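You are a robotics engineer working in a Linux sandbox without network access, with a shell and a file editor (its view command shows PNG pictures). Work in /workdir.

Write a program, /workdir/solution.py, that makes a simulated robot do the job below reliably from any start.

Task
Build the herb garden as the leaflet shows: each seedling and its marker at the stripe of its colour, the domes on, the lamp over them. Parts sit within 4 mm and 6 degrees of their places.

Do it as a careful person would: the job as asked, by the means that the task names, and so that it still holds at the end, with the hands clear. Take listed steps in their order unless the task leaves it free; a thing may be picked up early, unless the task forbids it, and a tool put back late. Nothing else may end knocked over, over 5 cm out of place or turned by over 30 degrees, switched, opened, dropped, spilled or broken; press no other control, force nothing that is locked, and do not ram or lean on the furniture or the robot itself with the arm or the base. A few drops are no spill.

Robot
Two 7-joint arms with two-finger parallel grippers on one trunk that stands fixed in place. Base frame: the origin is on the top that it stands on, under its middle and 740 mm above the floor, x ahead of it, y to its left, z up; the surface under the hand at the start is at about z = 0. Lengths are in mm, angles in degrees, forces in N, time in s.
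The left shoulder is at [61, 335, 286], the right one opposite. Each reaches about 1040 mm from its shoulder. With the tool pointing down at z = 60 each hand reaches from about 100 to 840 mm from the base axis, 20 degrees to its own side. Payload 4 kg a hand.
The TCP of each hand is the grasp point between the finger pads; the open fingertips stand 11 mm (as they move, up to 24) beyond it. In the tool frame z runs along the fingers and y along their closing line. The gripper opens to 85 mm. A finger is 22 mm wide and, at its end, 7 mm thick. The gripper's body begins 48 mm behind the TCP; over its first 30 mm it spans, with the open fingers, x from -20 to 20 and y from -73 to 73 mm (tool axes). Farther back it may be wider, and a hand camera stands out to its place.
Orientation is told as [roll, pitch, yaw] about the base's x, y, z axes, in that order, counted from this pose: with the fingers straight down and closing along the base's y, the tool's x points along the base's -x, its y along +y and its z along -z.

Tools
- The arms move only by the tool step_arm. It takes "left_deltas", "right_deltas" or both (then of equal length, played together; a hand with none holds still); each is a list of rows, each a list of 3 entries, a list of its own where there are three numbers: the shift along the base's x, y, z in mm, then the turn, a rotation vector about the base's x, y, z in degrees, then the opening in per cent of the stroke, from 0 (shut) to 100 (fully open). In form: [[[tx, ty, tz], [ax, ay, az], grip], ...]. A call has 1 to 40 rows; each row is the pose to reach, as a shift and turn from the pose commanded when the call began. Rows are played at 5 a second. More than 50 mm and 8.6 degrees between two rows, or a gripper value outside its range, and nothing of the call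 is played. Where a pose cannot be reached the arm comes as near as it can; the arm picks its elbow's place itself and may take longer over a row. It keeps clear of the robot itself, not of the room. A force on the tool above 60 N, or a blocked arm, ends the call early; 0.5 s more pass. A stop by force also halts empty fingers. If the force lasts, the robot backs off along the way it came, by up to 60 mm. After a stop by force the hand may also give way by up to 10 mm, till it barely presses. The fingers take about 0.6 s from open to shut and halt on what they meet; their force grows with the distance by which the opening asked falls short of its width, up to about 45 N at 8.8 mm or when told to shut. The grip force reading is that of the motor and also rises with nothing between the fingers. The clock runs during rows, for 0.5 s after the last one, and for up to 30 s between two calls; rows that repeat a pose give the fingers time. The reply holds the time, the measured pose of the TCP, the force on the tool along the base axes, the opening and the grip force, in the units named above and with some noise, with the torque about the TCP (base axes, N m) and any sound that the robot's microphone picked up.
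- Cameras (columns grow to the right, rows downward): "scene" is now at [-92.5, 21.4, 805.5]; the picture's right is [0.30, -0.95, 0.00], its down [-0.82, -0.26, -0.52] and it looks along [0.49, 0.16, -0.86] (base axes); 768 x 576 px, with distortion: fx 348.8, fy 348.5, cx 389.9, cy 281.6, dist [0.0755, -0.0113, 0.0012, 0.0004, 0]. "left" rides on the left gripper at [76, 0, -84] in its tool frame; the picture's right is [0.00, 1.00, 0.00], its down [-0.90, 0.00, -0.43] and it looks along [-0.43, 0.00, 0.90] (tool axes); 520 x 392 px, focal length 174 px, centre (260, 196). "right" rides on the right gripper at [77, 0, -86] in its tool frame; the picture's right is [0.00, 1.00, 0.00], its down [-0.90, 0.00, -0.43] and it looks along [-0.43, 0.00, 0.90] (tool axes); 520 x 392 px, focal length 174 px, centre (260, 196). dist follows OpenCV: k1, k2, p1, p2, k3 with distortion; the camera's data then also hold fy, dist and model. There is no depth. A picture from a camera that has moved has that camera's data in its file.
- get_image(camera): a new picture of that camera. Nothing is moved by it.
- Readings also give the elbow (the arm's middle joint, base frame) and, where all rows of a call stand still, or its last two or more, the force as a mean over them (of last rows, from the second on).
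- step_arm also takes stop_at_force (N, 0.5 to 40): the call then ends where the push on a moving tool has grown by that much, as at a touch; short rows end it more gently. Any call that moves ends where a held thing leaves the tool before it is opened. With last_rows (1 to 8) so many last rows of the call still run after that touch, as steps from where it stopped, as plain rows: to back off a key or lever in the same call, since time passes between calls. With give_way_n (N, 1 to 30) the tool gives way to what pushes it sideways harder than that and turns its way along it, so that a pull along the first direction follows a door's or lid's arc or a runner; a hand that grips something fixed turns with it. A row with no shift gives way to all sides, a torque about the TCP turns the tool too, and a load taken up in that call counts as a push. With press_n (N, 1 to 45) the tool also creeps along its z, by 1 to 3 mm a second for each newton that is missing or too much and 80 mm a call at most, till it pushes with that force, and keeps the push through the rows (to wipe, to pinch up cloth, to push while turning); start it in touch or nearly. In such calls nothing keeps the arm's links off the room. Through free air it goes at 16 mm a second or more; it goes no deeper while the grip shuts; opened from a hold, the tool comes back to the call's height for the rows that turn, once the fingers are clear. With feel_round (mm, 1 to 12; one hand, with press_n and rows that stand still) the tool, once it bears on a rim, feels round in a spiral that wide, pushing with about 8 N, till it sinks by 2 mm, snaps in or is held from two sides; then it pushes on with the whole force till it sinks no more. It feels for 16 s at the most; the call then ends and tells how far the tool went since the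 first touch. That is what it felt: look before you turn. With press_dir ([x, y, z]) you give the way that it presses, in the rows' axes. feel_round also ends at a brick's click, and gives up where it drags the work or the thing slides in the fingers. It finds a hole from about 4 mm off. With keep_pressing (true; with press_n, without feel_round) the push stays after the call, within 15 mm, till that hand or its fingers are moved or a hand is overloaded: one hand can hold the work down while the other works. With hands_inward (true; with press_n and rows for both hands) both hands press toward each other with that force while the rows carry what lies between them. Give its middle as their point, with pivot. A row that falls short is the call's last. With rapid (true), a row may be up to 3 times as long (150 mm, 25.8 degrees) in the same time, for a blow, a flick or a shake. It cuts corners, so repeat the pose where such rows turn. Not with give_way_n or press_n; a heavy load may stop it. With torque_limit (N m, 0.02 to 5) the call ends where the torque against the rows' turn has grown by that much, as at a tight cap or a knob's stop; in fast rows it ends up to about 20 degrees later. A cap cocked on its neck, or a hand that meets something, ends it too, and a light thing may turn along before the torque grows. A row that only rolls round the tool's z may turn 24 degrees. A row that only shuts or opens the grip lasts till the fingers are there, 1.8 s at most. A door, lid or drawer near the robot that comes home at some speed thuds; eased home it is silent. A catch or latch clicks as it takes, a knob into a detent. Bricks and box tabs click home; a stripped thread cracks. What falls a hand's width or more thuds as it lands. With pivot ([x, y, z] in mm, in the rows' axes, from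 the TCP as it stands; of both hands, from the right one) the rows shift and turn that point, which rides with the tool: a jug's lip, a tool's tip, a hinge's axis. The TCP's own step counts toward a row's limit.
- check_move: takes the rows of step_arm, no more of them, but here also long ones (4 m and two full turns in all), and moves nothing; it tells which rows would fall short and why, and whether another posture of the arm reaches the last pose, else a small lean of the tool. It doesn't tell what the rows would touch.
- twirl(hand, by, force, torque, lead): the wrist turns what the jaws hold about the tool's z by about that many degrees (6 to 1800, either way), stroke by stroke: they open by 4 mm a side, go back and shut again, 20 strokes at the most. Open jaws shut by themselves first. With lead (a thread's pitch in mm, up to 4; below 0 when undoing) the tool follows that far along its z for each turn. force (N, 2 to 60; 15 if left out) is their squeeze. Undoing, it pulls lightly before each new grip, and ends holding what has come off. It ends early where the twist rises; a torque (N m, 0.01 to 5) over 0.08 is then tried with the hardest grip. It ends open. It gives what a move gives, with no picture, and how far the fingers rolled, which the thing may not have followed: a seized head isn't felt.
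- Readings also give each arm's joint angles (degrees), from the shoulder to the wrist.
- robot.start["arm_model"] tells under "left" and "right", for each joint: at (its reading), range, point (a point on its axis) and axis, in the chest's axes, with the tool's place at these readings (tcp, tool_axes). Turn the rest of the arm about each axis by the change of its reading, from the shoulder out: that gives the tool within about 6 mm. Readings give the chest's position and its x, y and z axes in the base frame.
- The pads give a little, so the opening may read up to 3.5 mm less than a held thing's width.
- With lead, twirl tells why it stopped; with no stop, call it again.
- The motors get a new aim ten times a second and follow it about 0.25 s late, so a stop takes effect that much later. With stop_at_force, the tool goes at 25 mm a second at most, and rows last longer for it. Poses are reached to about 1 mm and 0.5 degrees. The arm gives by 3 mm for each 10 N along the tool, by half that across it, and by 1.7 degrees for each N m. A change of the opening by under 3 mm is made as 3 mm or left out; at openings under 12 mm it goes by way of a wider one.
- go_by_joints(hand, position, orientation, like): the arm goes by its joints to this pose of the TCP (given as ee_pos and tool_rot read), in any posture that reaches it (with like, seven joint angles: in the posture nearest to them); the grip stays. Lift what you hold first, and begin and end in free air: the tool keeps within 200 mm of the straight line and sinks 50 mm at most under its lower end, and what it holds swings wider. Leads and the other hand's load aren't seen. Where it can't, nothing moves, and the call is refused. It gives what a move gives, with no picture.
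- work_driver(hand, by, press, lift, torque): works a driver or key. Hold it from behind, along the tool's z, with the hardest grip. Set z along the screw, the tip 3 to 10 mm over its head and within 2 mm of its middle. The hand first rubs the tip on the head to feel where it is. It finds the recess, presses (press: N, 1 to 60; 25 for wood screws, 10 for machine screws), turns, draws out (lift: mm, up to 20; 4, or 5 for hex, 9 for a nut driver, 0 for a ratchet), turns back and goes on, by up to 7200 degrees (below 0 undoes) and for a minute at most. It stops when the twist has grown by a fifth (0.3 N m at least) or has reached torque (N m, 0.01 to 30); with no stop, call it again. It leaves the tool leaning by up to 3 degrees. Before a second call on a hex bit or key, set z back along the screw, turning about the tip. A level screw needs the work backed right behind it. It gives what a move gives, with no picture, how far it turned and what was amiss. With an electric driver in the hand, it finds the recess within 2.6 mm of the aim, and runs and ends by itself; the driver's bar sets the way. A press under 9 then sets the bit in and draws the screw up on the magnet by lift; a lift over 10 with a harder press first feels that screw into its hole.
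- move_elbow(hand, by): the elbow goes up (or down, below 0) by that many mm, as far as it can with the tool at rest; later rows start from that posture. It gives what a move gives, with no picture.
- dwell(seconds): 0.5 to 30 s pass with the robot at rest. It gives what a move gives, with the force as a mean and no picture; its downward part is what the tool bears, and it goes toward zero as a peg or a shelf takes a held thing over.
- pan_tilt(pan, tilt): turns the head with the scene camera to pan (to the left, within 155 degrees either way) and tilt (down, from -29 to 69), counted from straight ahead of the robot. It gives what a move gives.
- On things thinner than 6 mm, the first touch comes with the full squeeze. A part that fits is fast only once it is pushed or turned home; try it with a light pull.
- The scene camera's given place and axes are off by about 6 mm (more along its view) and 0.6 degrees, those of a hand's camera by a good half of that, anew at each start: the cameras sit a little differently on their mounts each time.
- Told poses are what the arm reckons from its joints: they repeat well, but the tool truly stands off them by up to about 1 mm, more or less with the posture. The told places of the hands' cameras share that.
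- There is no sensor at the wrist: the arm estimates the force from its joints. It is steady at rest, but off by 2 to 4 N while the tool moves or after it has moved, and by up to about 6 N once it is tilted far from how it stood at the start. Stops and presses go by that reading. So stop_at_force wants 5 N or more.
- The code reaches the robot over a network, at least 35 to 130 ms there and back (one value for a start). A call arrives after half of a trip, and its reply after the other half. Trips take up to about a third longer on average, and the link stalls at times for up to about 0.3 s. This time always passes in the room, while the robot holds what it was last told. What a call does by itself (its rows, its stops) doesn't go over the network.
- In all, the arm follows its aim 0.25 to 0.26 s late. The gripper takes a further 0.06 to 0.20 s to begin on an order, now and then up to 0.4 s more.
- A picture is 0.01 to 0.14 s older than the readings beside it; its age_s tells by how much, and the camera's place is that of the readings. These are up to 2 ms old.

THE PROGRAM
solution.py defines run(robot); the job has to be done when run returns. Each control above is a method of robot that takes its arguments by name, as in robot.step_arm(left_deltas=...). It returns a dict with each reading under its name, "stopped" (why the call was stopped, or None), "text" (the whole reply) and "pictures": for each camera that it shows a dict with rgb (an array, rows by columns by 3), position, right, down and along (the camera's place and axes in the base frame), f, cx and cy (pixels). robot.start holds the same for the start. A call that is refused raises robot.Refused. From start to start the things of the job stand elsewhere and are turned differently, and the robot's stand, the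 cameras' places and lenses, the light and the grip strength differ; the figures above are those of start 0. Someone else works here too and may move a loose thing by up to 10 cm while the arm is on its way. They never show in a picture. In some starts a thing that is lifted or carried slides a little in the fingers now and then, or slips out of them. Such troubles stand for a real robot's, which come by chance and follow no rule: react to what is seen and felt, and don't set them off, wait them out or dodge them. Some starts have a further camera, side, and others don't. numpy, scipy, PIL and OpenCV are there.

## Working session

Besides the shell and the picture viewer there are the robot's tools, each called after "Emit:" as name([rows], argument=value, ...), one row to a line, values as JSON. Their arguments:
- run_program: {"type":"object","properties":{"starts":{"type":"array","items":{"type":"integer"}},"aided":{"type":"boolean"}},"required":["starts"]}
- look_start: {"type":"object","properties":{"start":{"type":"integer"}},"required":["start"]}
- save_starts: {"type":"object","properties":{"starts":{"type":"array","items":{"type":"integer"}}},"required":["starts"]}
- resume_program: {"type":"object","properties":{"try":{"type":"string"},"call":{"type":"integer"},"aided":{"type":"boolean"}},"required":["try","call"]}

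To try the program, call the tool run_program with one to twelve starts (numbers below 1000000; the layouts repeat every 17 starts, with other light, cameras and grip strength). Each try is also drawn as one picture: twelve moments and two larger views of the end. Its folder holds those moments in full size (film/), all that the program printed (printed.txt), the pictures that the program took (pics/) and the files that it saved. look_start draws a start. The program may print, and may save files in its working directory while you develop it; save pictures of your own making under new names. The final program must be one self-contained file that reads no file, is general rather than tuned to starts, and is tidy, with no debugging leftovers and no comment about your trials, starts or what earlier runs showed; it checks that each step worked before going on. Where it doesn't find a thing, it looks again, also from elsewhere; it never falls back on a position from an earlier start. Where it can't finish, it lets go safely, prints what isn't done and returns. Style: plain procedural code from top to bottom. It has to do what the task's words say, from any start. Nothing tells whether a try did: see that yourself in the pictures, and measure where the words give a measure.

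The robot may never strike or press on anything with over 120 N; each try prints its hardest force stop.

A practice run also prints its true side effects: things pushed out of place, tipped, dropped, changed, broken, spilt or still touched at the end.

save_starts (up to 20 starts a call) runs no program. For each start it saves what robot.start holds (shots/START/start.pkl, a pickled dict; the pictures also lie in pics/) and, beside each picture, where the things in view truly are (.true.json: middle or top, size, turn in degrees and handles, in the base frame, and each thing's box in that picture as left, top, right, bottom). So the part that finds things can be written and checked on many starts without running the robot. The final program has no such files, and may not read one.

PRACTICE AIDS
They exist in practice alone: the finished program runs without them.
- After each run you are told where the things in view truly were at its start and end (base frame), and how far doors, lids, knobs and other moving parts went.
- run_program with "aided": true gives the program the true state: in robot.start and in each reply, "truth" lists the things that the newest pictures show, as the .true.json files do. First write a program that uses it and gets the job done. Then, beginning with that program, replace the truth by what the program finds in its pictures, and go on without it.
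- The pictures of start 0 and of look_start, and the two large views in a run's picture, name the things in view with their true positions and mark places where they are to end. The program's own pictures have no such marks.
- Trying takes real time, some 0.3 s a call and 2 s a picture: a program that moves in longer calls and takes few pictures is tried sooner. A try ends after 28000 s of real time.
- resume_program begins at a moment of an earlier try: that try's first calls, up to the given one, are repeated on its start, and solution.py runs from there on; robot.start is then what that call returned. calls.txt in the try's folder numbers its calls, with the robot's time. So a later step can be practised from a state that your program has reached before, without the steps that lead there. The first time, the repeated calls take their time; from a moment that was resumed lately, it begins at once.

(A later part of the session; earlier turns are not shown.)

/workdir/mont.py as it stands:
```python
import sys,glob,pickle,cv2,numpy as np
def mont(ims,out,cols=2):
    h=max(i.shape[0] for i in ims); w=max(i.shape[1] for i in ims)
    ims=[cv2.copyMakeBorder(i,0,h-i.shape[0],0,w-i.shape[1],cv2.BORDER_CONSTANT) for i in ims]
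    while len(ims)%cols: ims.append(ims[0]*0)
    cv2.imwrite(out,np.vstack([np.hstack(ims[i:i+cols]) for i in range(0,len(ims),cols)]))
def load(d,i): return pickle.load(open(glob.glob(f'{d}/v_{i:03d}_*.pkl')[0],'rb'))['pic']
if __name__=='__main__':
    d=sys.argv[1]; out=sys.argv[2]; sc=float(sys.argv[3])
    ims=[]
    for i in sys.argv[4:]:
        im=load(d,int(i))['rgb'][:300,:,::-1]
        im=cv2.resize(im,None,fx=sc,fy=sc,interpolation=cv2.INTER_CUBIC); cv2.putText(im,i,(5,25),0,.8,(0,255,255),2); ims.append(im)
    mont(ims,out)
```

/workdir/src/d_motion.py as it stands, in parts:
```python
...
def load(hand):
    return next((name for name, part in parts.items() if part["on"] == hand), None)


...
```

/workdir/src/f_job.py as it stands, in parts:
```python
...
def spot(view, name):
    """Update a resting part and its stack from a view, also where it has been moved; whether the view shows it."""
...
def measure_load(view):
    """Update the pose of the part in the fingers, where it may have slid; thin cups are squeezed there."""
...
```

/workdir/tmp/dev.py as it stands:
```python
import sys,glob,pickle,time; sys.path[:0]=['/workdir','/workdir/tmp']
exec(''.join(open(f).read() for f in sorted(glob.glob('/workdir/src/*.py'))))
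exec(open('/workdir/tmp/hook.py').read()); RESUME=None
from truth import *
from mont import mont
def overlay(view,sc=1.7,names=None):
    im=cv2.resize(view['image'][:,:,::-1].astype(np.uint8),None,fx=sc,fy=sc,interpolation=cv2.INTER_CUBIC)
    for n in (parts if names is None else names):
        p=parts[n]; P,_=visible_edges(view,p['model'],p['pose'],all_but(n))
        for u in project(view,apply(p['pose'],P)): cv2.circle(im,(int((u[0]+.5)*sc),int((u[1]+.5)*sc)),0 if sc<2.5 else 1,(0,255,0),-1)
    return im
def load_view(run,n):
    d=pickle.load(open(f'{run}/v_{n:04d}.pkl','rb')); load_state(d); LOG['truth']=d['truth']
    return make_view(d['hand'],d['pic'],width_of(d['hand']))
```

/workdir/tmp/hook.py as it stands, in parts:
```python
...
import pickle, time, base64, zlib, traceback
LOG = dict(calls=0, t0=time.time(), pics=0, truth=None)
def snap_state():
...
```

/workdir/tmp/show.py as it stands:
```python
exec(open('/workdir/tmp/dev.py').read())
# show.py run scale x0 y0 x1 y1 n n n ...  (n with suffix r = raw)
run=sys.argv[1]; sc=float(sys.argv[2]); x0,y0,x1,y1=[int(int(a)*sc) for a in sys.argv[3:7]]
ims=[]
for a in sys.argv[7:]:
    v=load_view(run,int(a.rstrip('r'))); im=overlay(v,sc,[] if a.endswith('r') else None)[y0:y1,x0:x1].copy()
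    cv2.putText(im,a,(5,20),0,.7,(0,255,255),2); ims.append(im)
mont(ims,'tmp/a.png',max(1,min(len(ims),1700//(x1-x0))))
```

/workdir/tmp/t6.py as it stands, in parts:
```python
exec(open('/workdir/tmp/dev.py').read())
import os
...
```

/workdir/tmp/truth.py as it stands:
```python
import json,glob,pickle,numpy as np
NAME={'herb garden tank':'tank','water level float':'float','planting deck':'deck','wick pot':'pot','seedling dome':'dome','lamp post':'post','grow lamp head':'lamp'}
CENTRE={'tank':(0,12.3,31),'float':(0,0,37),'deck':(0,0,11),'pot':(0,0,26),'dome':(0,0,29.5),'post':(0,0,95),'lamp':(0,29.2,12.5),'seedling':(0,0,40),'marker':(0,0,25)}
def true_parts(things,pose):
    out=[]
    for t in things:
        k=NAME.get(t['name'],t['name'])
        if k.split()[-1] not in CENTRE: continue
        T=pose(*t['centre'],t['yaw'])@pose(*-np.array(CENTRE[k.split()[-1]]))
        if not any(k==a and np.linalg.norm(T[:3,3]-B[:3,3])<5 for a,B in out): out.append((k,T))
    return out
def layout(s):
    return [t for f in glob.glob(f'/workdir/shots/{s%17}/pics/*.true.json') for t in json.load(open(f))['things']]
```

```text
Not done: the pot 1 and all steps after it.
== end t 213 wall 537

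start 44: the program ran to its end; ended at 233 s after 121 calls; force stops 0; side effects: none; picture: runs/019_start44/film.png
truly, at the start (base frame, mm): herb garden tank middle [331.0, 173.0, 31.0], turned -94.0 degrees; water level float middle [126.0, 454.0, 37.0], turned -7.0 degrees; planting deck middle [322.0, 487.0, 11.0], turned -98.0 degrees; wick pot middle [141.0, 21.0, 26.0], turned -160.0 degrees; basil seedling middle [388.0, -85.0, 40.0], turned 8.0 degrees; basil marker middle [527.0, 449.0, 33.0], turned -68.0 degrees; seedling dome middle [515.0, -28.0, 30.0], turned -89.0 degrees; wick pot middle [133.0, -127.0, 26.0], turned 176.0 degrees; thyme seedling middle [281.0, -119.0, 40.0], turned 97.0 degrees; thyme marker middle [488.0, 546.0, 33.0], turned -68.0 degrees; seedling dome middle [490.0, -125.0, 30.0], turned -15.0 degrees; wick pot middle [229.0, -219.0, 26.0], turned 108.0 degrees; chives seedling middle [283.0, -31.0, 40.0], turned -77.0 degrees; chives marker middle [507.0, 497.0, 33.0], turned -68.0 degrees; seedling dome middle [353.0, -202.0, 30.0], turned 134.0 degrees; lamp post middle [469.0, 592.0, 101.0], turned -68.0 degrees
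truly, at the end (base frame, mm): herb garden tank middle [330.0, 173.0, 31.0], turned -94.0 degrees; planting deck middle [317.0, 174.0, 63.0], turned -94.0 degrees; wick pot middle [140.0, 25.0, 26.0], turned -165.0 degrees; basil seedling middle [388.0, -85.0, 40.0], turned 8.0 degrees; seedling dome middle [515.0, -28.0, 30.0], turned -89.0 degrees; wick pot middle [125.0, -42.0, 26.0], turned 169.0 degrees; thyme seedling middle [281.0, -119.0, 40.0], turned 97.0 degrees; thyme marker middle [488.0, 546.0, 33.0], turned -68.0 degrees; seedling dome middle [490.0, -125.0, 30.0], turned -15.0 degrees; wick pot middle [335.0, 252.0, 46.0], turned 169.0 degrees; chives seedling middle [283.0, -31.0, 40.0], turned -77.0 degrees; seedling dome middle [353.0, -202.0, 30.0], turned 134.0 degrees; lamp post middle [469.0, 592.0, 101.0], turned -68.0 degrees; grow lamp head middle [506.0, 232.0, 13.0], turned -86.0 degrees; plant food box middle [725.0, -320.0, 93.0], turned -102.0 degrees
25.0] [-0.1, 0.1, -136.5] F[-0.2, 0.6, 0.0] w63.1 q[95, 24, 21, 116, -13, 42, -110] 
  #115 picture left
    rec pot 2 sp3.0 m0.29 s0.29 n162 d[-0.6, 1.2, 0.1, -0.0, 0.0, 0.0]
    rec pot 2 sp5.0 m0.29 s0.29 n162 d[1.1, 1.4, 1.3, -0.1, 0.0, -0.0]
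    rec pot 2 sp3.0 m0.29 s0.29 n162 d[-0.6, 0.7, 0.1, -0.0, 0.0, -0.0]
    rec pot 3 sp3.0 m0.90 s0.91 n156 d[-0.0, 0.1, -0.2, 0.0, 0.0, -0.0]
    rec thyme seedling sp3.0 m0.95 s0.95 n124 d[0.1, 0.1, 0.2, -0.0, -0.0, -0.0]
    rec chives seedling sp3.0 m0.96 s0.96 n119 d[0.1, 0.1, 0.3, 0.0, -0.0, 0.0]
    rec pot 2 sp3.0 m0.29 s0.29 n162 d[-0.6, 1.2, 0.1, -0.0, 0.0, 0.0]
    rec pot 2 sp5.0 m0.29 s0.29 n162 d[1.1, 1.4, 1.3, -0.1, 0.0, -0.0]
    rec pot 2 sp3.0 m0.29 s0.29 n162 d[-0.6, 0.7, 0.1, -0.0, 0.0, -0.0]
  #116 step l t229 n5 [148.3, -23.5, 222.9] [0.0, -0.2, -140.0] F[-0.6, 0.2, -0.7] w85.1 q[95, 13, 23, 109, -6, 59, -109] 
  #117 picture left
    rec pot 2 sp3.0 m0.45 s0.45 n169 d[0.8, -0.2, 0.1, -0.0, 0.0, -0.0]
    rec pot 2 sp5.0 m0.48 s0.48 n169 d[2.4, 0.3, 4.7, -0.1, 0.1, -0.0]
    rec pot 2 sp3.0 m0.48 s0.48 n169 d[0.0, -0.0, 0.1, -0.0, 0.0, -0.0]
pot 2: it had to be looked for
    grasp pot 2 left [-79.0, 376.0, 64.0, 122.0, 0.0, 0.0] at [0.0, 0.0, 64.0] 0.5s
  #118 step l t231 n5 [131.0, -40.5, 124.8] [-0.1, 0.0, -136.7] F[-1.0, 0.0, -0.2] w63.1 q[95, 24, 22, 116, -13, 42, -109] 
  #119 picture left
    rec pot 2 sp3.0 m0.30 s0.30 n163 d[-1.1, 1.4, 0.2, -0.0, 0.0, 0.0]
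    rec pot 2 sp5.0 m0.31 s0.31 n163 d[0.5, 1.9, 2.5, -0.0, 0.0, 0.0]
    rec pot 2 sp3.0 m0.31 s0.31 n163 d[-0.0, 0.0, 0.0, -0.0, 0.0, 0.0]
    rec pot 3 sp3.0 m0.90 s0.91 n156 d[0.1, 0.1, -0.1, 0.0, 0.0, -0.0]
    rec thyme seedling sp3.0 m0.93 s0.93 n124 d[-0.0, -0.0, 0.0, -0.0, -0.0, 0.0]
    rec chives seedling sp3.0 m0.95 s0.95 n119 d[-0.1, 0.1, 0.4, 0.0, -0.0, 0.0]
    rec pot 2 sp3.0 m0.30 s0.30 n163 d[-1.1, 1.4, 0.2, -0.0, 0.0, 0.0]
    rec pot 2 sp5.0 m0.31 s0.31 n163 d[0.5, 1.9, 2.5, -0.0, 0.0, 0.0]
    rec pot 2 sp3.0 m0.31 s0.31 n163 d[-0.0, 0.0, 0.0, -0.0, 0.0, 0.0]
  #120 step l t233 n5 [149.5, -23.2, 222.8] [0.1, -0.4, -139.8] F[-0.7, -0.5, -0.8] w85.1 q[95, 13, 24, 109, -7, 59, -108] 
  #121 picture left
    rec pot 2 sp3.0 m0.46 s0.46 n171 d[0.4, 0.0, 0.1, -0.0, 0.0, -0.0]
    rec pot 2 sp5.0 m0.45 s0.45 n172 d[-5.4, -3.6, -12.8, -0.0, 0.1, 0.0]
    rec pot 2 sp3.0 m0.46 s0.46 n172 d[-0.2, -0.0, -0.1, -0.0, 0.0, 0.0]
pot 2: it had to be looked for
Not done: the pot 2 and all steps after it.
== end t 233 wall 570

start 45: the program ran to its end; ended at 192 s after 84 calls; force stops 0; side effects: hg deck is still touched; picture: runs/019_start45/film.png
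truly, at the start (base frame, mm): herb garden tank middle [223.0, 226.0, 31.0], turned -95.0 degrees; water level float middle [441.0, 357.0, 37.0], turned -112.0 degrees; planting deck middle [103.0, 483.0, 11.0], turned 176.0 degrees; wick pot middle [95.0, 6.0, 26.0], turned -21.0 degrees; basil seedling middle [266.0, -82.0, 40.0], turned 1.0 degrees; basil marker middle [392.0, 499.0, 33.0], turned -89.0 degrees; seedling dome middle [478.0, 14.0, 30.0], turned -6.0 degrees; wick pot middle [60.0, -131.0, 26.0], turned -111.0 degrees; thyme seedling middle [298.0, -272.0, 40.0], turned 135.0 degrees; thyme marker middle [390.0, 603.0, 33.0], turned -89.0 degrees; seedling dome middle [358.0, -153.0, 30.0], turned 42.0 degrees; wick pot middle [180.0, -146.0, 26.0], turned 135.0 degrees; chives seedling middle [387.0, -37.0, 40.0], turned 117.0 degrees; chives marker middle [391.0, 551.0, 33.0], turned -89.0 degrees; seedling dome middle [470.0, -153.0, 30.0], turned -26.0 degrees; lamp post middle [390.0, 653.0, 101.0], turned -89.0 degrees
truly, at the end (base frame, mm): herb garden tank middle [223.0, 226.0, 31.0], turned -95.0 degrees; water level float middle [235.0, 107.0, 45.0], turned -168.0 degrees; planting deck middle [199.0, 480.0, 72.0], turned -180.0 degrees; wick pot middle [95.0, 6.0, 26.0], turned -21.0 degrees; basil seedling middle [266.0, -82.0, 40.0], turned 1.0 degrees; basil marker middle [392.0, 499.0, 33.0], turned -89.0 degrees; seedling dome middle [478.0, 14.0, 30.0], turned -6.0 degrees; wick pot middle [60.0, -131.0, 26.0], turned -111.0 degrees; thyme seedling middle [298.0, -272.0, 40.0], turned 135.0 degrees; thyme marker middle [390.0, 603.0, 33.0], turned -89.0 degrees; seedling dome middle [358.0, -153.0, 30.0], turned 42.0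 degrees; wick pot middle [180.0, -146.0, 26.0], turned 135.0 degrees; chives seedling middle [387.0, -37.0, 40.0], turned 117.0 degrees; chives marker middle [391.0, 551.0, 33.0], turned -89.0 degrees; seedling dome middle [470.0, -153.0, 30.0], turned -26.0 degrees; lamp post middle [390.0, 653.0, 101.0], turned -89.0 degrees
re left
    held deck [0.83, 0.83, 0.83] d[0.3, 0.7, 0.3, -0.1, 0.1, 0.0]
  #67 step l t159 n1 [238.9, 516.9, 127.4] [-0.2, -15.2, -90.1] F[-1.9, -0.2, -0.7] w6.0 q[-20, 24, 48, 126, -29, 56, -2] 
  #68 step l t163 n18 [239.6, 516.5, 40.5] [-0.2, -15.2, -89.7] F[-0.4, 0.7, 1.1] w6.0 q[-29, 37, 37, 131, -44, 42, 12] 
  #69 picture left
    held deck [0.76, 0.77, 0.77] d[0.4, 0.7, 0.2, -0.2, -0.2, 0.0]
  #70 step l t165 n2 [239.3, 516.4, 36.8] [-0.2, -14.6, -89.7] F[0.6, 1.1, -0.4] w6.0 q[-29, 37, 37, 131, -45, 41, 13] 
  #71 step l t166 n5 [239.4, 516.2, 34.2] [-0.2, -15.0, -89.8] F[1.1, -0.9, 0.9] w6.0 q[-30, 38, 36, 131, -45, 41, 13] stopped in row 4 (left hand): the force on the tool changed by as much as w
   depth 0 [ 0.1 -0.3 -0.1 -0.2 -0.   0.2]
  #72 step l t167 n2 [239.4, 516.1, 34.1] [-0.2, -15.0, -89.8] F[1.2, -0.7, 0.6] w16.0 q[-30, 38, 36, 131, -45, 41, 13] 
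  #73 step l t169 n6 [239.2, 516.9, 88.7] [-0.2, -14.9, -89.8] F[-0.6, -0.2, 0.2] w16.0 q[-24, 30, 43, 129, -35, 49, 3] 
    grasp deck right [75.0, 706.0, 35.0, 15.0, -30.0, 0.0] at [-40.0, -27.0, 35.0] 0.1s
  #74 step r t171 n1 [424.2, -175.2, 328.7] [0.2, 0.2, -58.7] F[0.8, -1.2, 1.6] w22.0 q[-18, 20, -58, 88, 17, 81, 81] 
  #75 go_b r t174 n0 [424.8, -175.0, 328.5] [0.0, 0.3, -58.7] F[0.3, -0.6, 1.6] w22.0 q[22, 12, -1, 89, 0, 79, 98] 
  #76 step l t177 n12 [115.1, 645.0, 329.7] [0.1, 0.0, -66.1] F[0.0, 1.4, 1.1] w16.0 q[-21, 0, 61, 102, 0, 78, -32] 
  #77 step r t182 n22 [240.0, 506.9, 125.4] [0.1, 29.9, -89.9] F[-0.2, -1.4, 1.9] w22.0 q[75, 70, -3, 28, -6, 54, 17] 
  #78 picture right
    rec rack sp3.0 m0.90 s0.90 n108 d[-0.1, 0.2, -0.6, -0.0, -0.0, -0.0]
    rec deck sp3.0 m0.94 s0.94 n192 d[-0.7, -0.8, 0.1, 0.0, 0.0, 0.1]
  #79 step r t183 n1 [238.8, 506.3, 124.9] [0.2, 29.9, -89.9] F[0.1, -1.6, 1.8] w22.0 q[75, 69, -3, 28, -6, 54, 17] 
  #80 step r t187 n18 [239.3, 506.3, 38.0] [0.2, 29.9, -89.9] F[0.0, -1.6, 2.3] w22.0 q[75, 74, -2, 33, -8, 44, 20] 
  #81 picture right
    rec deck sp3.0 m0.87 s0.95 n209 d[-0.3, 0.0, -0.3, 0.0, 0.0, 0.0]
  #82 step r t188 n2 [238.5, 506.1, 34.3] [0.2, 29.9, -89.9] F[0.5, -1.8, 2.0] w22.0 q[75, 74, -2, 33, -8, 44, 20] 
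  #83 step r t190 n2 [238.6, 506.0, 33.8] [0.0, 30.3, -89.9] F[1.4, -1.6, 1.8] w6.0 q[75, 74, -2, 34, -8, 42, 20] 
  #84 step r t192 n6 [238.7, 506.5, 94.3] [-0.1, 29.9, -90.0] F[0.4, -1.0, -0.3] w6.0 q[75, 71, -2, 31, -8, 50, 19] 
deck: no free way for the right hand
Not done: the deck and all steps after it.
== end t 192 wall 465
```

```bash
cd /workdir && python3 - <<'E'
s=open('tmp/hook.py').read()
s=s.replace("LOG = dict(","""import builtins
def print(*a):
    with open('log.txt', 'a') as f: builtins.print(*a, file=f)
    t = str(a[0])
    if not t.startswith((' ', '==')) or t.startswith('== end'): builtins.print(' '.join(map(str, a))[-260:])
LOG = dict(""",1)
open('tmp/hook.py','w').write(s)
s=open('tmp/dev.py').read().replace("RESUME=None","RESUME=None; del print")
open('tmp/dev.py','w').write(s)
E
for s in 34 35 36 37 38 39 40 41 42 43 44 45; do echo "--- $s"; grep -E "depth [1-9]|SLID|left the tool|^[a-zA-Z]" runs/019_start$s/printed.txt | cut -c1-110 | uniq | head -14; done
```

```text
--- 34
pot 2: the other arm is in the way
Not done: the pot 2 and all steps after it.
--- 35
   depth 1 [-0.4 -2.1  0.3 -0.3 -0.1 -0.2]
   depth 1 [ 0.8  0.2 -1.   0.3 -0.1  0. ]
  #260 step r t457 n6 [438.2, -327.4, 47.1] [-0.1, 0.0, 117.5] F[0.2, -0.3, 1.9] w55.1 q[18, 35, 25, 120, -28,
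dome 1: the other arm is in the way
Not done: the dome 1 and all steps after it.
--- 36
deck: the tank is not where it was
Not done: the deck and all steps after it.
--- 37
chives marker: the other arm is in the way
Not done: the chives marker and all steps after it.
--- 38
The herb garden is built.
--- 39
deck: the other arm is in the way
Not done: the deck and all steps after it.
--- 40
pot 2: no free way for the left hand
Not done: the pot 2 and all steps after it.
--- 41
   depth 1 [ 0.4  0.2 16.6 -0.2 -0.   0.1]
   depth 2 [ 0.   0.1  1.2 -0.  -0.2  0. ]
pot 3: the fingers stand 41.9 mm apart and do not hold it
dome 2: it is not between the fingers
The herb garden is built.
--- 42
   depth 1 [ 0.1 -0.1 21.9 -0.1  0.1  0.1]
   depth 2 [ 0.3 -0.  21.7  0.1 -0.4 -0.4]
   depth 3 [ 0.3 -0.4 22.1  0.1  0.1  0.1]
   depth 4 [-0.3  0.8 22.1  0.   0.1  0.1]
   depth 5 [-0.8 -0.9 21.9  0.   0.1  0.1]
   depth 6 [ 1.4 -0.8 -0.1 -0.4 -0.5  0. ]
   depth 1 [ 0.5 -0.1 21.7  0.2 -0.3  0.3]
   depth 2 [-0.1  0.  21.7 -0.1  0.3 -0.1]
   depth 3 [ 0.  -0.5 21.9  0.2 -0.2 -0.1]
   depth 4 [-0.2  0.5 22.2 -0.1 -0.  -0.1]
   depth 5 [-0.2 -0.5 21.8  0.  -0.1  0.4]
   depth 6 [ 1.1 -0.2  0.  -0.2  0.3 -0.1]
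   depth 1 [-1.2 -0.2 36.3 -0.1  0.2 -0.3]
   depth 2 [ 0.7  1.1 36.3  0.3 -0.1 -0.1]
--- 43
pot 1: the fingers stand 42.1 mm apart and do not hold it
pot 1: it is not between the fingers
Not done: the pot 1 and all steps after it.
--- 44
pot 2: the fingers stand 42.0 mm apart and do not hold it
pot 2: it had to be looked for
Not done: the pot 2 and all steps after it.
--- 45
deck: no free way for the right hand
Not done: the deck and all steps after it.
```

```bash
cd /workdir && grep -n -A22 "^== pot 1" runs/019_start43/printed.txt | cut -c1-120; python3 tmp/show.py runs/019_start43 2 100 40 420 300 107r 107 110r 110; cp tmp/a.png tmp/b.png
```

```text
110:== pot 1 call 80 t 168 wall 456
111-    grasp pot 1 right [-26.0, 572.0, 64.0, -54.0, -0.0, -0.0] at [0.0, 0.0, 64.0] 0.3s
112-  #81 step r t173 n18 [574.8, -578.4, 124.2] [0.6, -0.1, 100.7] F[-0.3, 0.8, 0.6] w63.7 q[0, 53, 52, 75, -41, 72, -2
113-  #82 picture right
114-    rec pot 1 sp3.0 m0.88 s0.90 n163 d[0.0, -0.5, -0.5, -0.0, -0.0, 0.0]
115-    rec dome 2 sp3.0 m0.95 s0.95 n69 d[-0.6, -0.2, -0.9, -0.0, 0.0, -0.0]
116-    rec basil seedling sp3.0 m0.99 s0.99 n132 d[0.7, -0.6, -0.7, -0.0, -0.0, -0.0]
117-    rec thyme seedling sp3.0 m1.00 s1.00 n132 d[0.6, -0.4, -0.5, -0.0, -0.0, 0.0]
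118-    rec pot 1 sp3.0 m0.88 s0.90 n163 d[0.0, -0.0, -0.5, -0.0, -0.0, 0.0]
119-  #83 step r t174 n1 [575.4, -579.1, 124.5] [0.2, 0.0, 100.8] F[-0.6, 2.4, -0.6] w63.7 q[0, 53, 52, 75, -41, 72, -25
120-  #84 step r t177 n12 [575.1, -579.0, 67.6] [-0.1, 0.2, 100.8] F[-0.1, -1.7, 0.8] w63.7 q[-1, 57, 49, 78, -44, 65, -
121-  #85 picture right
122-    rec pot 1 sp3.0 m0.85 s0.89 n167 d[0.4, 0.4, -0.1, -0.0, -0.0, -0.0]
123-  #86 step r t178 n2 [575.4, -578.7, 63.5] [-0.1, 0.2, 100.8] F[-1.2, -0.6, 0.3] w63.7 q[-1, 57, 49, 79, -45, 64, -2
124-  #87 step r t180 n2 [576.0, -579.2, 64.4] [-0.1, 0.2, 100.5] F[1.1, -0.4, 4.1] w42.1 q[-1, 57, 49, 78, -44, 65, -23
125-pot 1: the fingers stand 42.1 mm apart and do not hold it
126-  #88 step r t180 n2 [576.0, -579.2, 64.4] [-0.1, 0.2, 100.5] F[1.1, -0.4, 4.1] w42.1 q[-1, 57, 49, 78, -44, 65, -23
127-  #89 step r t182 n7 [575.5, -578.7, 134.6] [-0.2, 0.2, 100.5] F[0.8, 0.8, -2.5] w42.1 q[0, 52, 52, 75, -41, 72, -26
128-  #90 step r t184 n4 [574.9, -578.8, 280.2] [0.0, 0.1, 100.5] F[-0.9, 0.8, -0.1] w84.9 q[-2, 45, 56, 59, -36, 92, -3
129-  #91 go_b r t187 n0 [575.0, -578.3, 280.4] [0.0, -0.1, 100.3] F[-0.1, 0.5, -0.1] w84.9 q[-26, 38, 1, 57, -1, 85, -5
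130-  #92 step r t190 n9 [563.6, -600.9, 223.2] [-0.2, -0.1, 60.1] F[0.1, -1.0, 0.2] w84.9 q[-23, 39, 10, 66, -7, 76, -8
131-  #93 picture right
132-    rec pot 1 sp3.0 m0.02 s0.02 n169 d[-1.0, -0.5, -0.0, 0.0, -0.0, -0.0]
```

View /workdir/tmp/b.png

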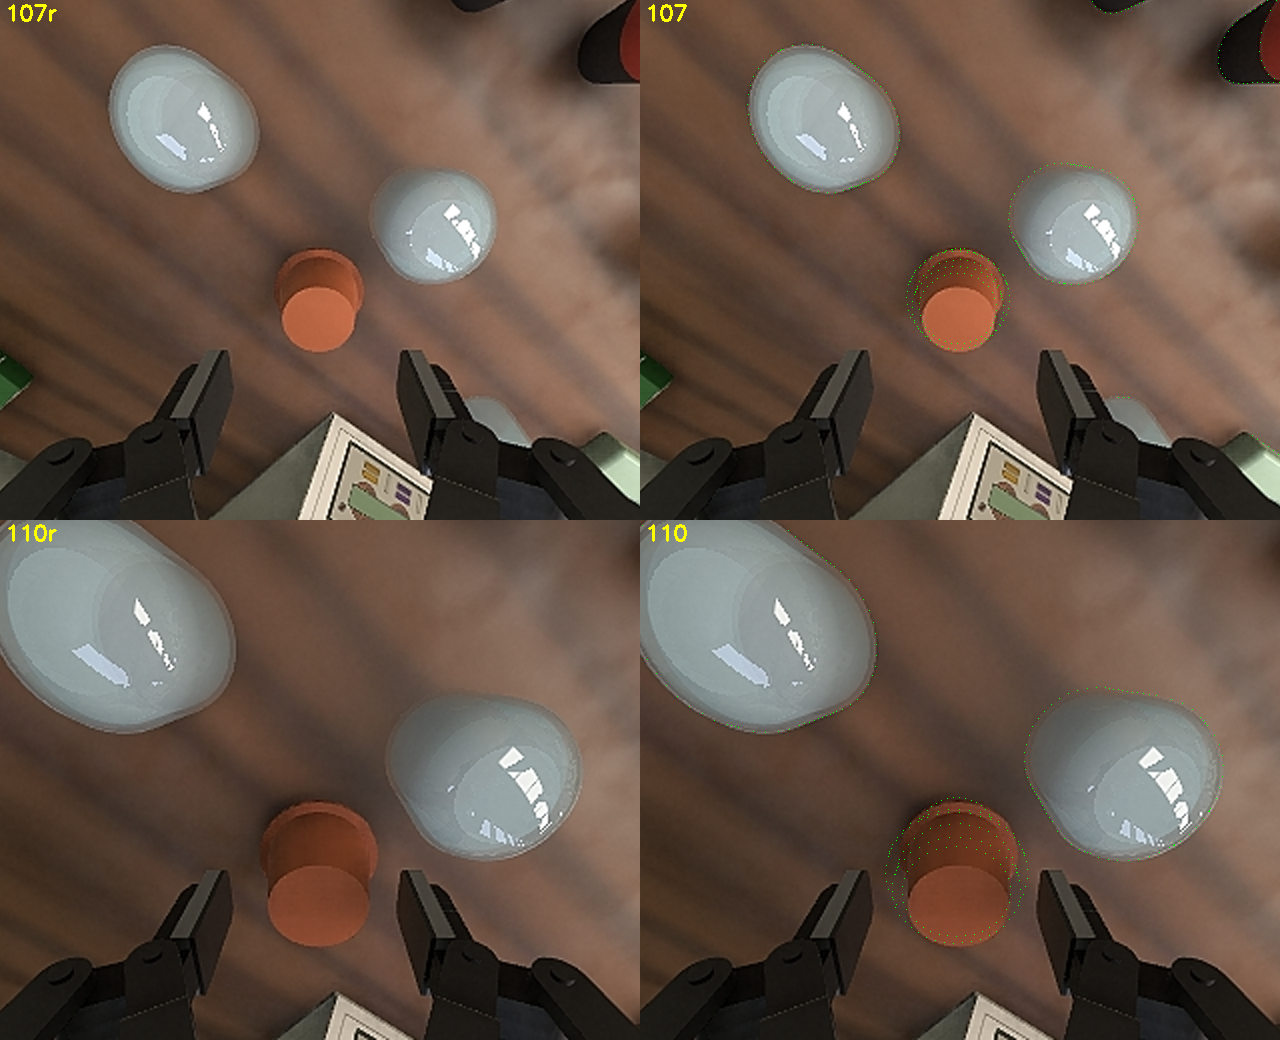

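```bash
cd /workdir && for s in 35 38 41 42; do echo "--- $s"; awk '/^== dome/{p=1} /^== post/{p=0} p' runs/019_start$s/printed.txt | grep -E "^==| w5[0-9]|depth|seated" | sed -E 's/ q\[.*\] ?//; s/n[0-9]+ \[.*\] F/F/' | cut -c1-70 | awk '{ if ($0 ~ /#/) printf "%s ", $NF; else print }' ; done; grep -n "" runs/019_start35/calls.txt | sed -n '258,262p' | cut -c1-400
```

```text
--- 35
== dome 1 call 252 t 446 wall 996
w52.0 hand == end t 460 wall 1017
--- 38
== dome 1 call 257 t 465 wall 1007
w54.9 w54.9 w54.9 w54.9 w54.9 w54.9 w54.9    depth 0 [-0.1  0.4 -1.3  0.2  0.   0. ]
   seated dome 1 0.92 [ 0.3 -1.6 -1.7 -2.3 -0.2 -0. ]
== dome 2 call 276 t 498 wall 1065
w55.1 w55.1 w55.1 w55.1 w55.1 w55.1 w55.1    depth 0 [ 0.   0.3 -1.7  0.  -0.1  0.2]
   seated dome 2 0.82 [ 1.3 -0.2 -2.6  0.4 -0.4  0. ]
== dome 3 call 294 t 527 wall 1119
w54.9 w54.9 w54.9 w54.9 w54.9 w54.9 w54.9    depth 0 [ 0.4  0.4 -1.8  0.   0.  -0.1]
   seated dome 3 0.9 [ 1.  -1.8 -2.6 -1.9  0.6  0. ]
--- 41
== dome 1 call 269 t 493 wall 1030
w54.4 w54.4 w54.4 w54.4 w54.4 w54.4 w54.7    depth 0 [-0.1 -0.  -2.1 -0.1  0.2  0.1]
   seated dome 1 0.93 [-0.1  1.  -2.1  0.3 -0.6  0. ]
== dome 2 call 288 t 526 wall 1092
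w54.4 w54.4 w54.4 w54.4 w54.4 w54.4 w54.4    depth 0 [ 0.4  0.5 -1.3 -0.2 -0.3 -0. ]
   seated dome 2 0.78 [ 0.6  1.4 -1.8  0.5 -0.1  0. ]
== dome 3 call 312 t 565 wall 1170
w54.7 w54.7 w54.7 w54.7 w54.7 w54.7 w54.7    depth 0 [-0.   0.3 -2.2 -0.1 -0.2 -0.1]
   seated dome 3 0.86 [ 0.1  1.7 -2.5  0.2 -0.3  0. ]
--- 42
== dome 1 call 296 t 486 wall 1061
w55.6 w55.6 w55.6 w55.6 w55.6 w55.6 w55.6    depth 0 [ 0.2 -0.1 -1.6  0.   0.1 -0. ]
   seated dome 1 0.93 [-1.4 -0.4 -1.8 -0.6  0.9 -0. ]
== dome 2 call 316 t 520 wall 1128
w54.8 w54.8 w54.8 w54.8 w54.8 w54.8 w54.8    depth 0 [-0.2  0.3 -2.6  0.1 -0.1 -0. ]
   seated dome 2 0.93 [-1.1  0.3 -1.5 -0.   0.1 -0. ]
== dome 3 call 334 t 549 wall 1180
w55.6 w55.6 w55.6 w55.6 w55.6 w55.6 w55.6    depth 0 [ 0.  -0.2 -1.3  0.3 -0.3 -0. ]
   seated dome 3 1.0 [-0.6 -0.2 -1.6 -0.3  0.7 -0. ]
258:258 455.4 s step_arm
259:259 456.6 s step_arm
260:260 457.4 s step_arm
261:261 459.8 s step_arm
```

```bash
cd /workdir && awk '/^== basil marker/{p=1} /^== thyme marker/{p=0} p' runs/019_start42/printed.txt | grep -E "==|picture|held|depth|grasp|rec" | cut -c1-110 | head -50;  awk '/^== post/{p=1} p' runs/019_start42/printed.txt | grep -E "==|picture|held|depth|grasp" | cut -c1-110 | head -24
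```

```text
== basil marker call 193 t 358 wall 819
    grasp basil marker left [-19.0, 373.0, 63.0, -68.0, 15.0, 0.0] at [3.0, 0.0, 55.0] 0.1s
  #196 picture left
    rec rack sp3.0 m0.88 s0.88 n71 d[0.3, 0.1, -0.3, -0.0, -0.0, 0.1]
    rec rack sp3.0 m0.88 s0.88 n71 d[-0.0, -0.0, -0.3, -0.0, -0.0, -0.0]
    rec basil marker sp0.8 m0.88 s0.89 n79 d[0.0, -0.2, 0.0, 0.4, -0.0, -0.1]
  #199 picture left
    rec rack sp3.0 m0.87 s0.87 n60 d[-0.1, 0.8, -0.7, 0.0, 0.0, -0.0]
    rec basil marker sp0.8 m0.73 s0.86 n80 d[0.0, 0.3, 0.0, 0.1, -0.5, 0.7]
  #204 picture left
    held basil marker [0.8, 0.87, 0.76] d[0.4, -1.2, 0.7, 0.1, -0.9, -0.1]
    rec deck sp3.0 m0.95 s0.95 n197 d[0.3, -0.0, 0.0, 0.1, -0.0, 0.0]
  #207 picture left
    held basil marker [0.89, 0.85, 0.74] d[-0.4, -1.2, -0.1, 0.2, -0.1, -0.2]
    rec deck sp3.0 m0.90 s0.90 n164 d[0.1, -0.1, 0.2, -0.0, 0.1, -0.0]
   depth 0 [ 0.4  0.1 -0.8  0.2  0.   0. ]
  #212 picture left
    rec deck sp3.0 m0.90 s0.90 n173 d[0.1, -0.3, -0.0, 0.0, 0.0, 0.0]
    rec basil marker sp2.0 m0.74 s0.96 n81 d[-0.7, -0.9, -0.6, 0.0, 0.1, -0.5]
== post call 352 t 577 wall 1235
    grasp post left [19.0, 358.0, 172.0, -16.0, -0.0, -0.0] at [0.0, 0.0, 166.0] 0.1s
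  #354 picture left
  #357 picture left
  #363 picture left
    held post [0.9, 0.84, 0.77] d[3.0, -1.7, 0.5, 0.2, 0.8, -0.0]
  #366 picture left
    held post [0.77, 0.84, 0.82] d[4.5, -1.7, 0.3, 0.4, 1.4, -0.1]
   depth 0 [ 1.7 -0.4 35.3 -0.  -0.3  0.2]
  #370 picture left
    held post [0.82, 0.86, 0.86] d[1.2, -0.1, 0.7, 0.1, 0.1, -0.0]
   depth 1 [-1.2 -0.2 36.3 -0.1  0.2 -0.3]
  #374 picture left
    held post [0.84, 0.91, 0.87] d[2.7, 1.0, 0.5, -0.2, 0.5, 0.0]
   depth 2 [ 0.7  1.1 36.3  0.3 -0.1 -0.1]
  #378 picture left
    held post [0.75, 0.74, 0.74] d[4.1, 0.3, 0.8, -0.1, 1.1, 0.0]
   depth 3 [-1.5  0.1 36.   0.1  0.3  0.2]
  #382 picture left
    held post [0.87, 0.88, 0.85] d[5.5, 1.0, 0.7, -0.4, 1.6, 0.0]
   depth 4 [ 1.3 -1.  35.8 -0.2 -0.1 -0. ]
  #386 picture left
    held post [0.74, 0.75, 0.8] d[5.3, 0.5, 1.0, -0.2, 1.6, 0.0]
   depth 5 [-0.1  1.1 35.9  0.2 -0.2 -0.1]
```

```bash
cd /workdir && cat > tmp/t7.py <<'E'
exec(open('/workdir/tmp/dev.py').read())
# t7.py run scale x0 y0 x1 y1 host n n n : raw | after take_aim
run=sys.argv[1]; sc=float(sys.argv[2]); x0,y0,x1,y1=[int(int(a)*sc) for a in sys.argv[3:7]]; host=sys.argv[7]
ims=[]
for a in sys.argv[8:]:
    v=load_view(run,int(a)); name=load(v['hand']); measure_load(v); spot(v,host)
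    for names in ([],None):
        im=overlay(v,sc,names)[y0:y1,x0:x1].copy(); cv2.putText(im,a,(5,20),0,.7,(0,255,255),2); ims.append(im)
mont(ims,'tmp/a.png',max(1,min(len(ims),1700//(x1-x0))))
E
python3 tmp/t7.py runs/019_start42 10 240 145 280 215 tank 363 366 370 382
```

```text
    held post [0.9, 0.84, 0.77] d[3.0, -1.7, 0.5, 0.2, 0.8, -0.0]
    rec deck sp3.0 m0.99 s0.99 n236 d[0.3, -0.7, -0.3, 0.0, -0.0, -0.1]
    rec tank sp0.8 m0.65 s0.86 n126 d[0.6, -0.3, -0.0, 0.0, -0.0, -0.1]
    held post [0.77, 0.84, 0.82] d[4.5, -1.7, 0.3, 0.4, 1.4, -0.1]
    rec deck sp3.0 m0.94 s0.94 n216 d[-0.5, 0.1, -0.2, -0.0, 0.0, 0.2]
    rec tank sp0.8 m0.71 s0.82 n109 d[-0.3, -0.2, -0.1, 0.0, -0.0, 0.1]
    held post [0.82, 0.86, 0.86] d[1.2, -0.1, 0.7, 0.1, 0.1, -0.0]
    rec deck sp3.0 m0.94 s0.94 n199 d[0.3, 0.6, -0.1, -0.0, 0.0, -0.2]
    rec tank sp0.8 m0.68 s0.84 n114 d[0.1, -0.4, -0.1, 0.0, -0.0, 0.2]
    held post [0.87, 0.88, 0.85] d[5.5, 1.0, 0.7, -0.4, 1.6, 0.0]
    rec deck sp3.0 m0.95 s0.95 n194 d[0.0, 0.6, 0.1, -0.0, 0.0, -0.2]
    rec tank sp0.8 m0.73 s0.83 n113 d[0.0, -0.5, -0.1, 0.0, -0.0, 0.0]
```

View /workdir/tmp/a.png

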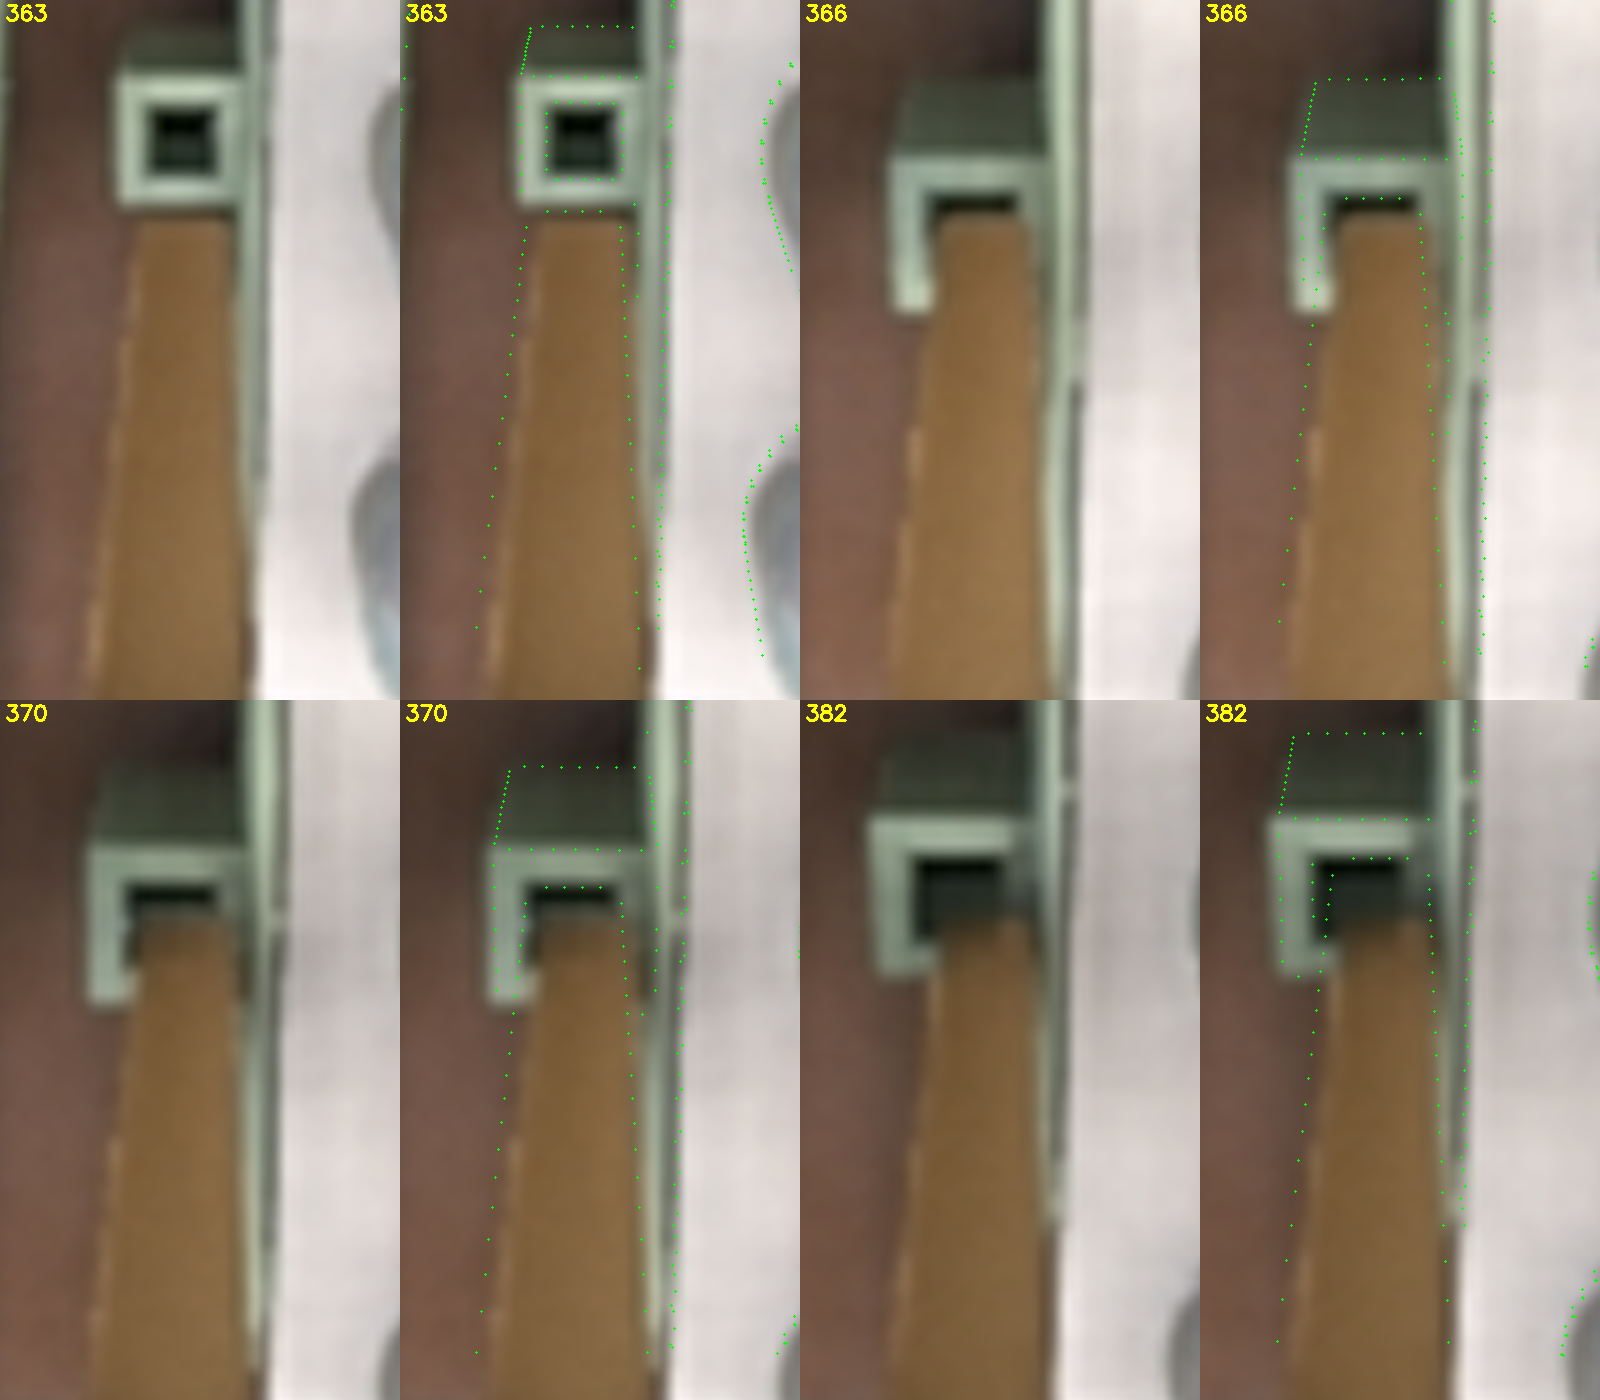

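```bash
cd /workdir && awk '/^== thyme marker/{p=1} /^== dome 1/{p=0} p' runs/019_start42/printed.txt | grep -E "==|picture|held|depth|grasp" | cut -c1-100 | tr '\n' ' ' | sed 's/  */ /g; s/#/\n#/g' | cut -c1-170; python3 tmp/t7.py runs/019_start42 9 215 150 305 250 deck 226 250 > /dev/null
```

```text
== thyme marker call 212 t 389 wall 870 grasp thyme marker left [-15.0, 364.0, 63.0, -71.0, 30.0, 0.0] at [7.0, 0.0, 55.0] 0.1s 
#214 picture left 
#217 picture left 
#222 picture left held thyme marker [0.8, 0.75, 0.78] d[0.9, -1.0, -0.6, -0.1, 0.9, -0.2] 
#225 picture left held thyme marker [0.72, 0.67, 0.64] d[2.3, -1.2, 0.5, 0.1, 0.4, -0.1] depth 0 [-0.6 0. 19.8 -0. 0.2 0.1] 
#229 picture left held thyme marker [0.77, 0.76, 0.68] d[0.3, -0.0, 0.1, 0.1, 0.0, -0.1] depth 1 [ 0.1 -0.1 21.9 -0.1 0.1 0.1] 
#233 picture left held thyme marker [0.7, 0.69, 0.67] d[0.6, -0.0, -0.1, 0.1, 0.3, -0.1] depth 2 [ 0.3 -0. 21.7 0.1 -0.4 -0.4] 
#237 picture left held thyme marker [0.67, 0.68, 0.71] d[0.3, 0.0, 0.1, 0.0, -0.1, 0.0] depth 3 [ 0.3 -0.4 22.1 0.1 0.1 0.1] 
#241 picture left held thyme marker [0.68, 0.69, 0.68] d[0.7, 0.0, -0.2, 0.1, 0.5, -0.1] depth 4 [-0.3 0.8 22.1 0. 0.1 0.1] 
#245 picture left held thyme marker [0.76, 0.76, 0.64] d[0.2, -0.0, 0.2, 0.0, -0.1, -0.0] depth 5 [-0.8 -0.9 21.9 0. 0.1 0.1] 
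#249 picture left held thyme marker [0.69, 0.77, 0.77] d[0.1, 0.0, 0.3, 0.0, -0.3, -0.0] depth 6 [ 1.4 -0.8 -0.1 -0.4 -0.5 0. ] 
#254 picture left == chives marker call 254 t 436 wall 966 grasp chives marker left [-11.0, 356.0, 63.0, -76.0, 15.0, -0.0] at [3.0, 0.0, 55.0] 0.1s 
#256 picture left 
#259 picture left 
#264 picture left held chives marker [0.96, 0.94, 0.65] d[-0.9, -1.0, -0.3, 0.3, -0.1, -0.1] 
#267 picture left held chives marker [0.82, 0.85, 0.87] d[-0.2, -1.1, -0.7, 0.2, 0.8, -0.1] depth 0 [-0.8 -0.4 21.7 -0.2 0.2 -0.2] 
#271 picture left held chives marker [0.85, 0.82, 0.8] d[-0.8, -1.1, -0.4, 0.1, -0.1, -0.1] depth 1 [ 0.5 -0.1 21.7 0.2 -0.3 0.3] 
#275 picture left held chives marker [0.82, 0.82, 0.73] d[-0.1, -1.1, -0.6, 0.1, 0.8, -0.1] depth 2 [-0.1 0. 21.7 -0.1 0.3 -0.1] 
#279 picture left held chives marker [0.87, 0.92, 0.86] d[-1.0, -1.1, -0.4, 0.1, -0.3, -0.1] depth 3 [ 0. -0.5 21.9 0.2 -0.2 -0.1] 
#283 picture left held chives marker [0.85, 0.88, 0.86] d[-0.2, -1.1, -0.7, 0.2, 0.8, -0.1] depth 4 [-0.2 0.5 22.2 -0.1 -0. -0.1] 
#287 picture left held chives marker [0.85, 0.85, 0.56] d[-1.0, -1.0, -0.3, 0.1, -0.3, -0.1] depth 5 [-0.2 -0.5 21.8 0. -0.1 0.4] 
#291 picture left held chives marker [0.89, 0.91, 0.93] d[-0.9, -1.1, -0.4, 0.2, -0.1, -0.1] depth 6 [ 1.1 -0.2 0. -0.2 0.3 -0.1] 
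#296 picture left Traceback (most recent call last):
  File "/workdir/tmp/t7.py", line 6, in <module>
    v=load_view(run,int(a)); name=load(v['hand']); measure_load(v); spot(v,host)
  File "<string>", line 13, in load_view
FileNotFoundError: [Errno 2] No such file or directory: 'runs/019_start42/v_0226.pkl'
```

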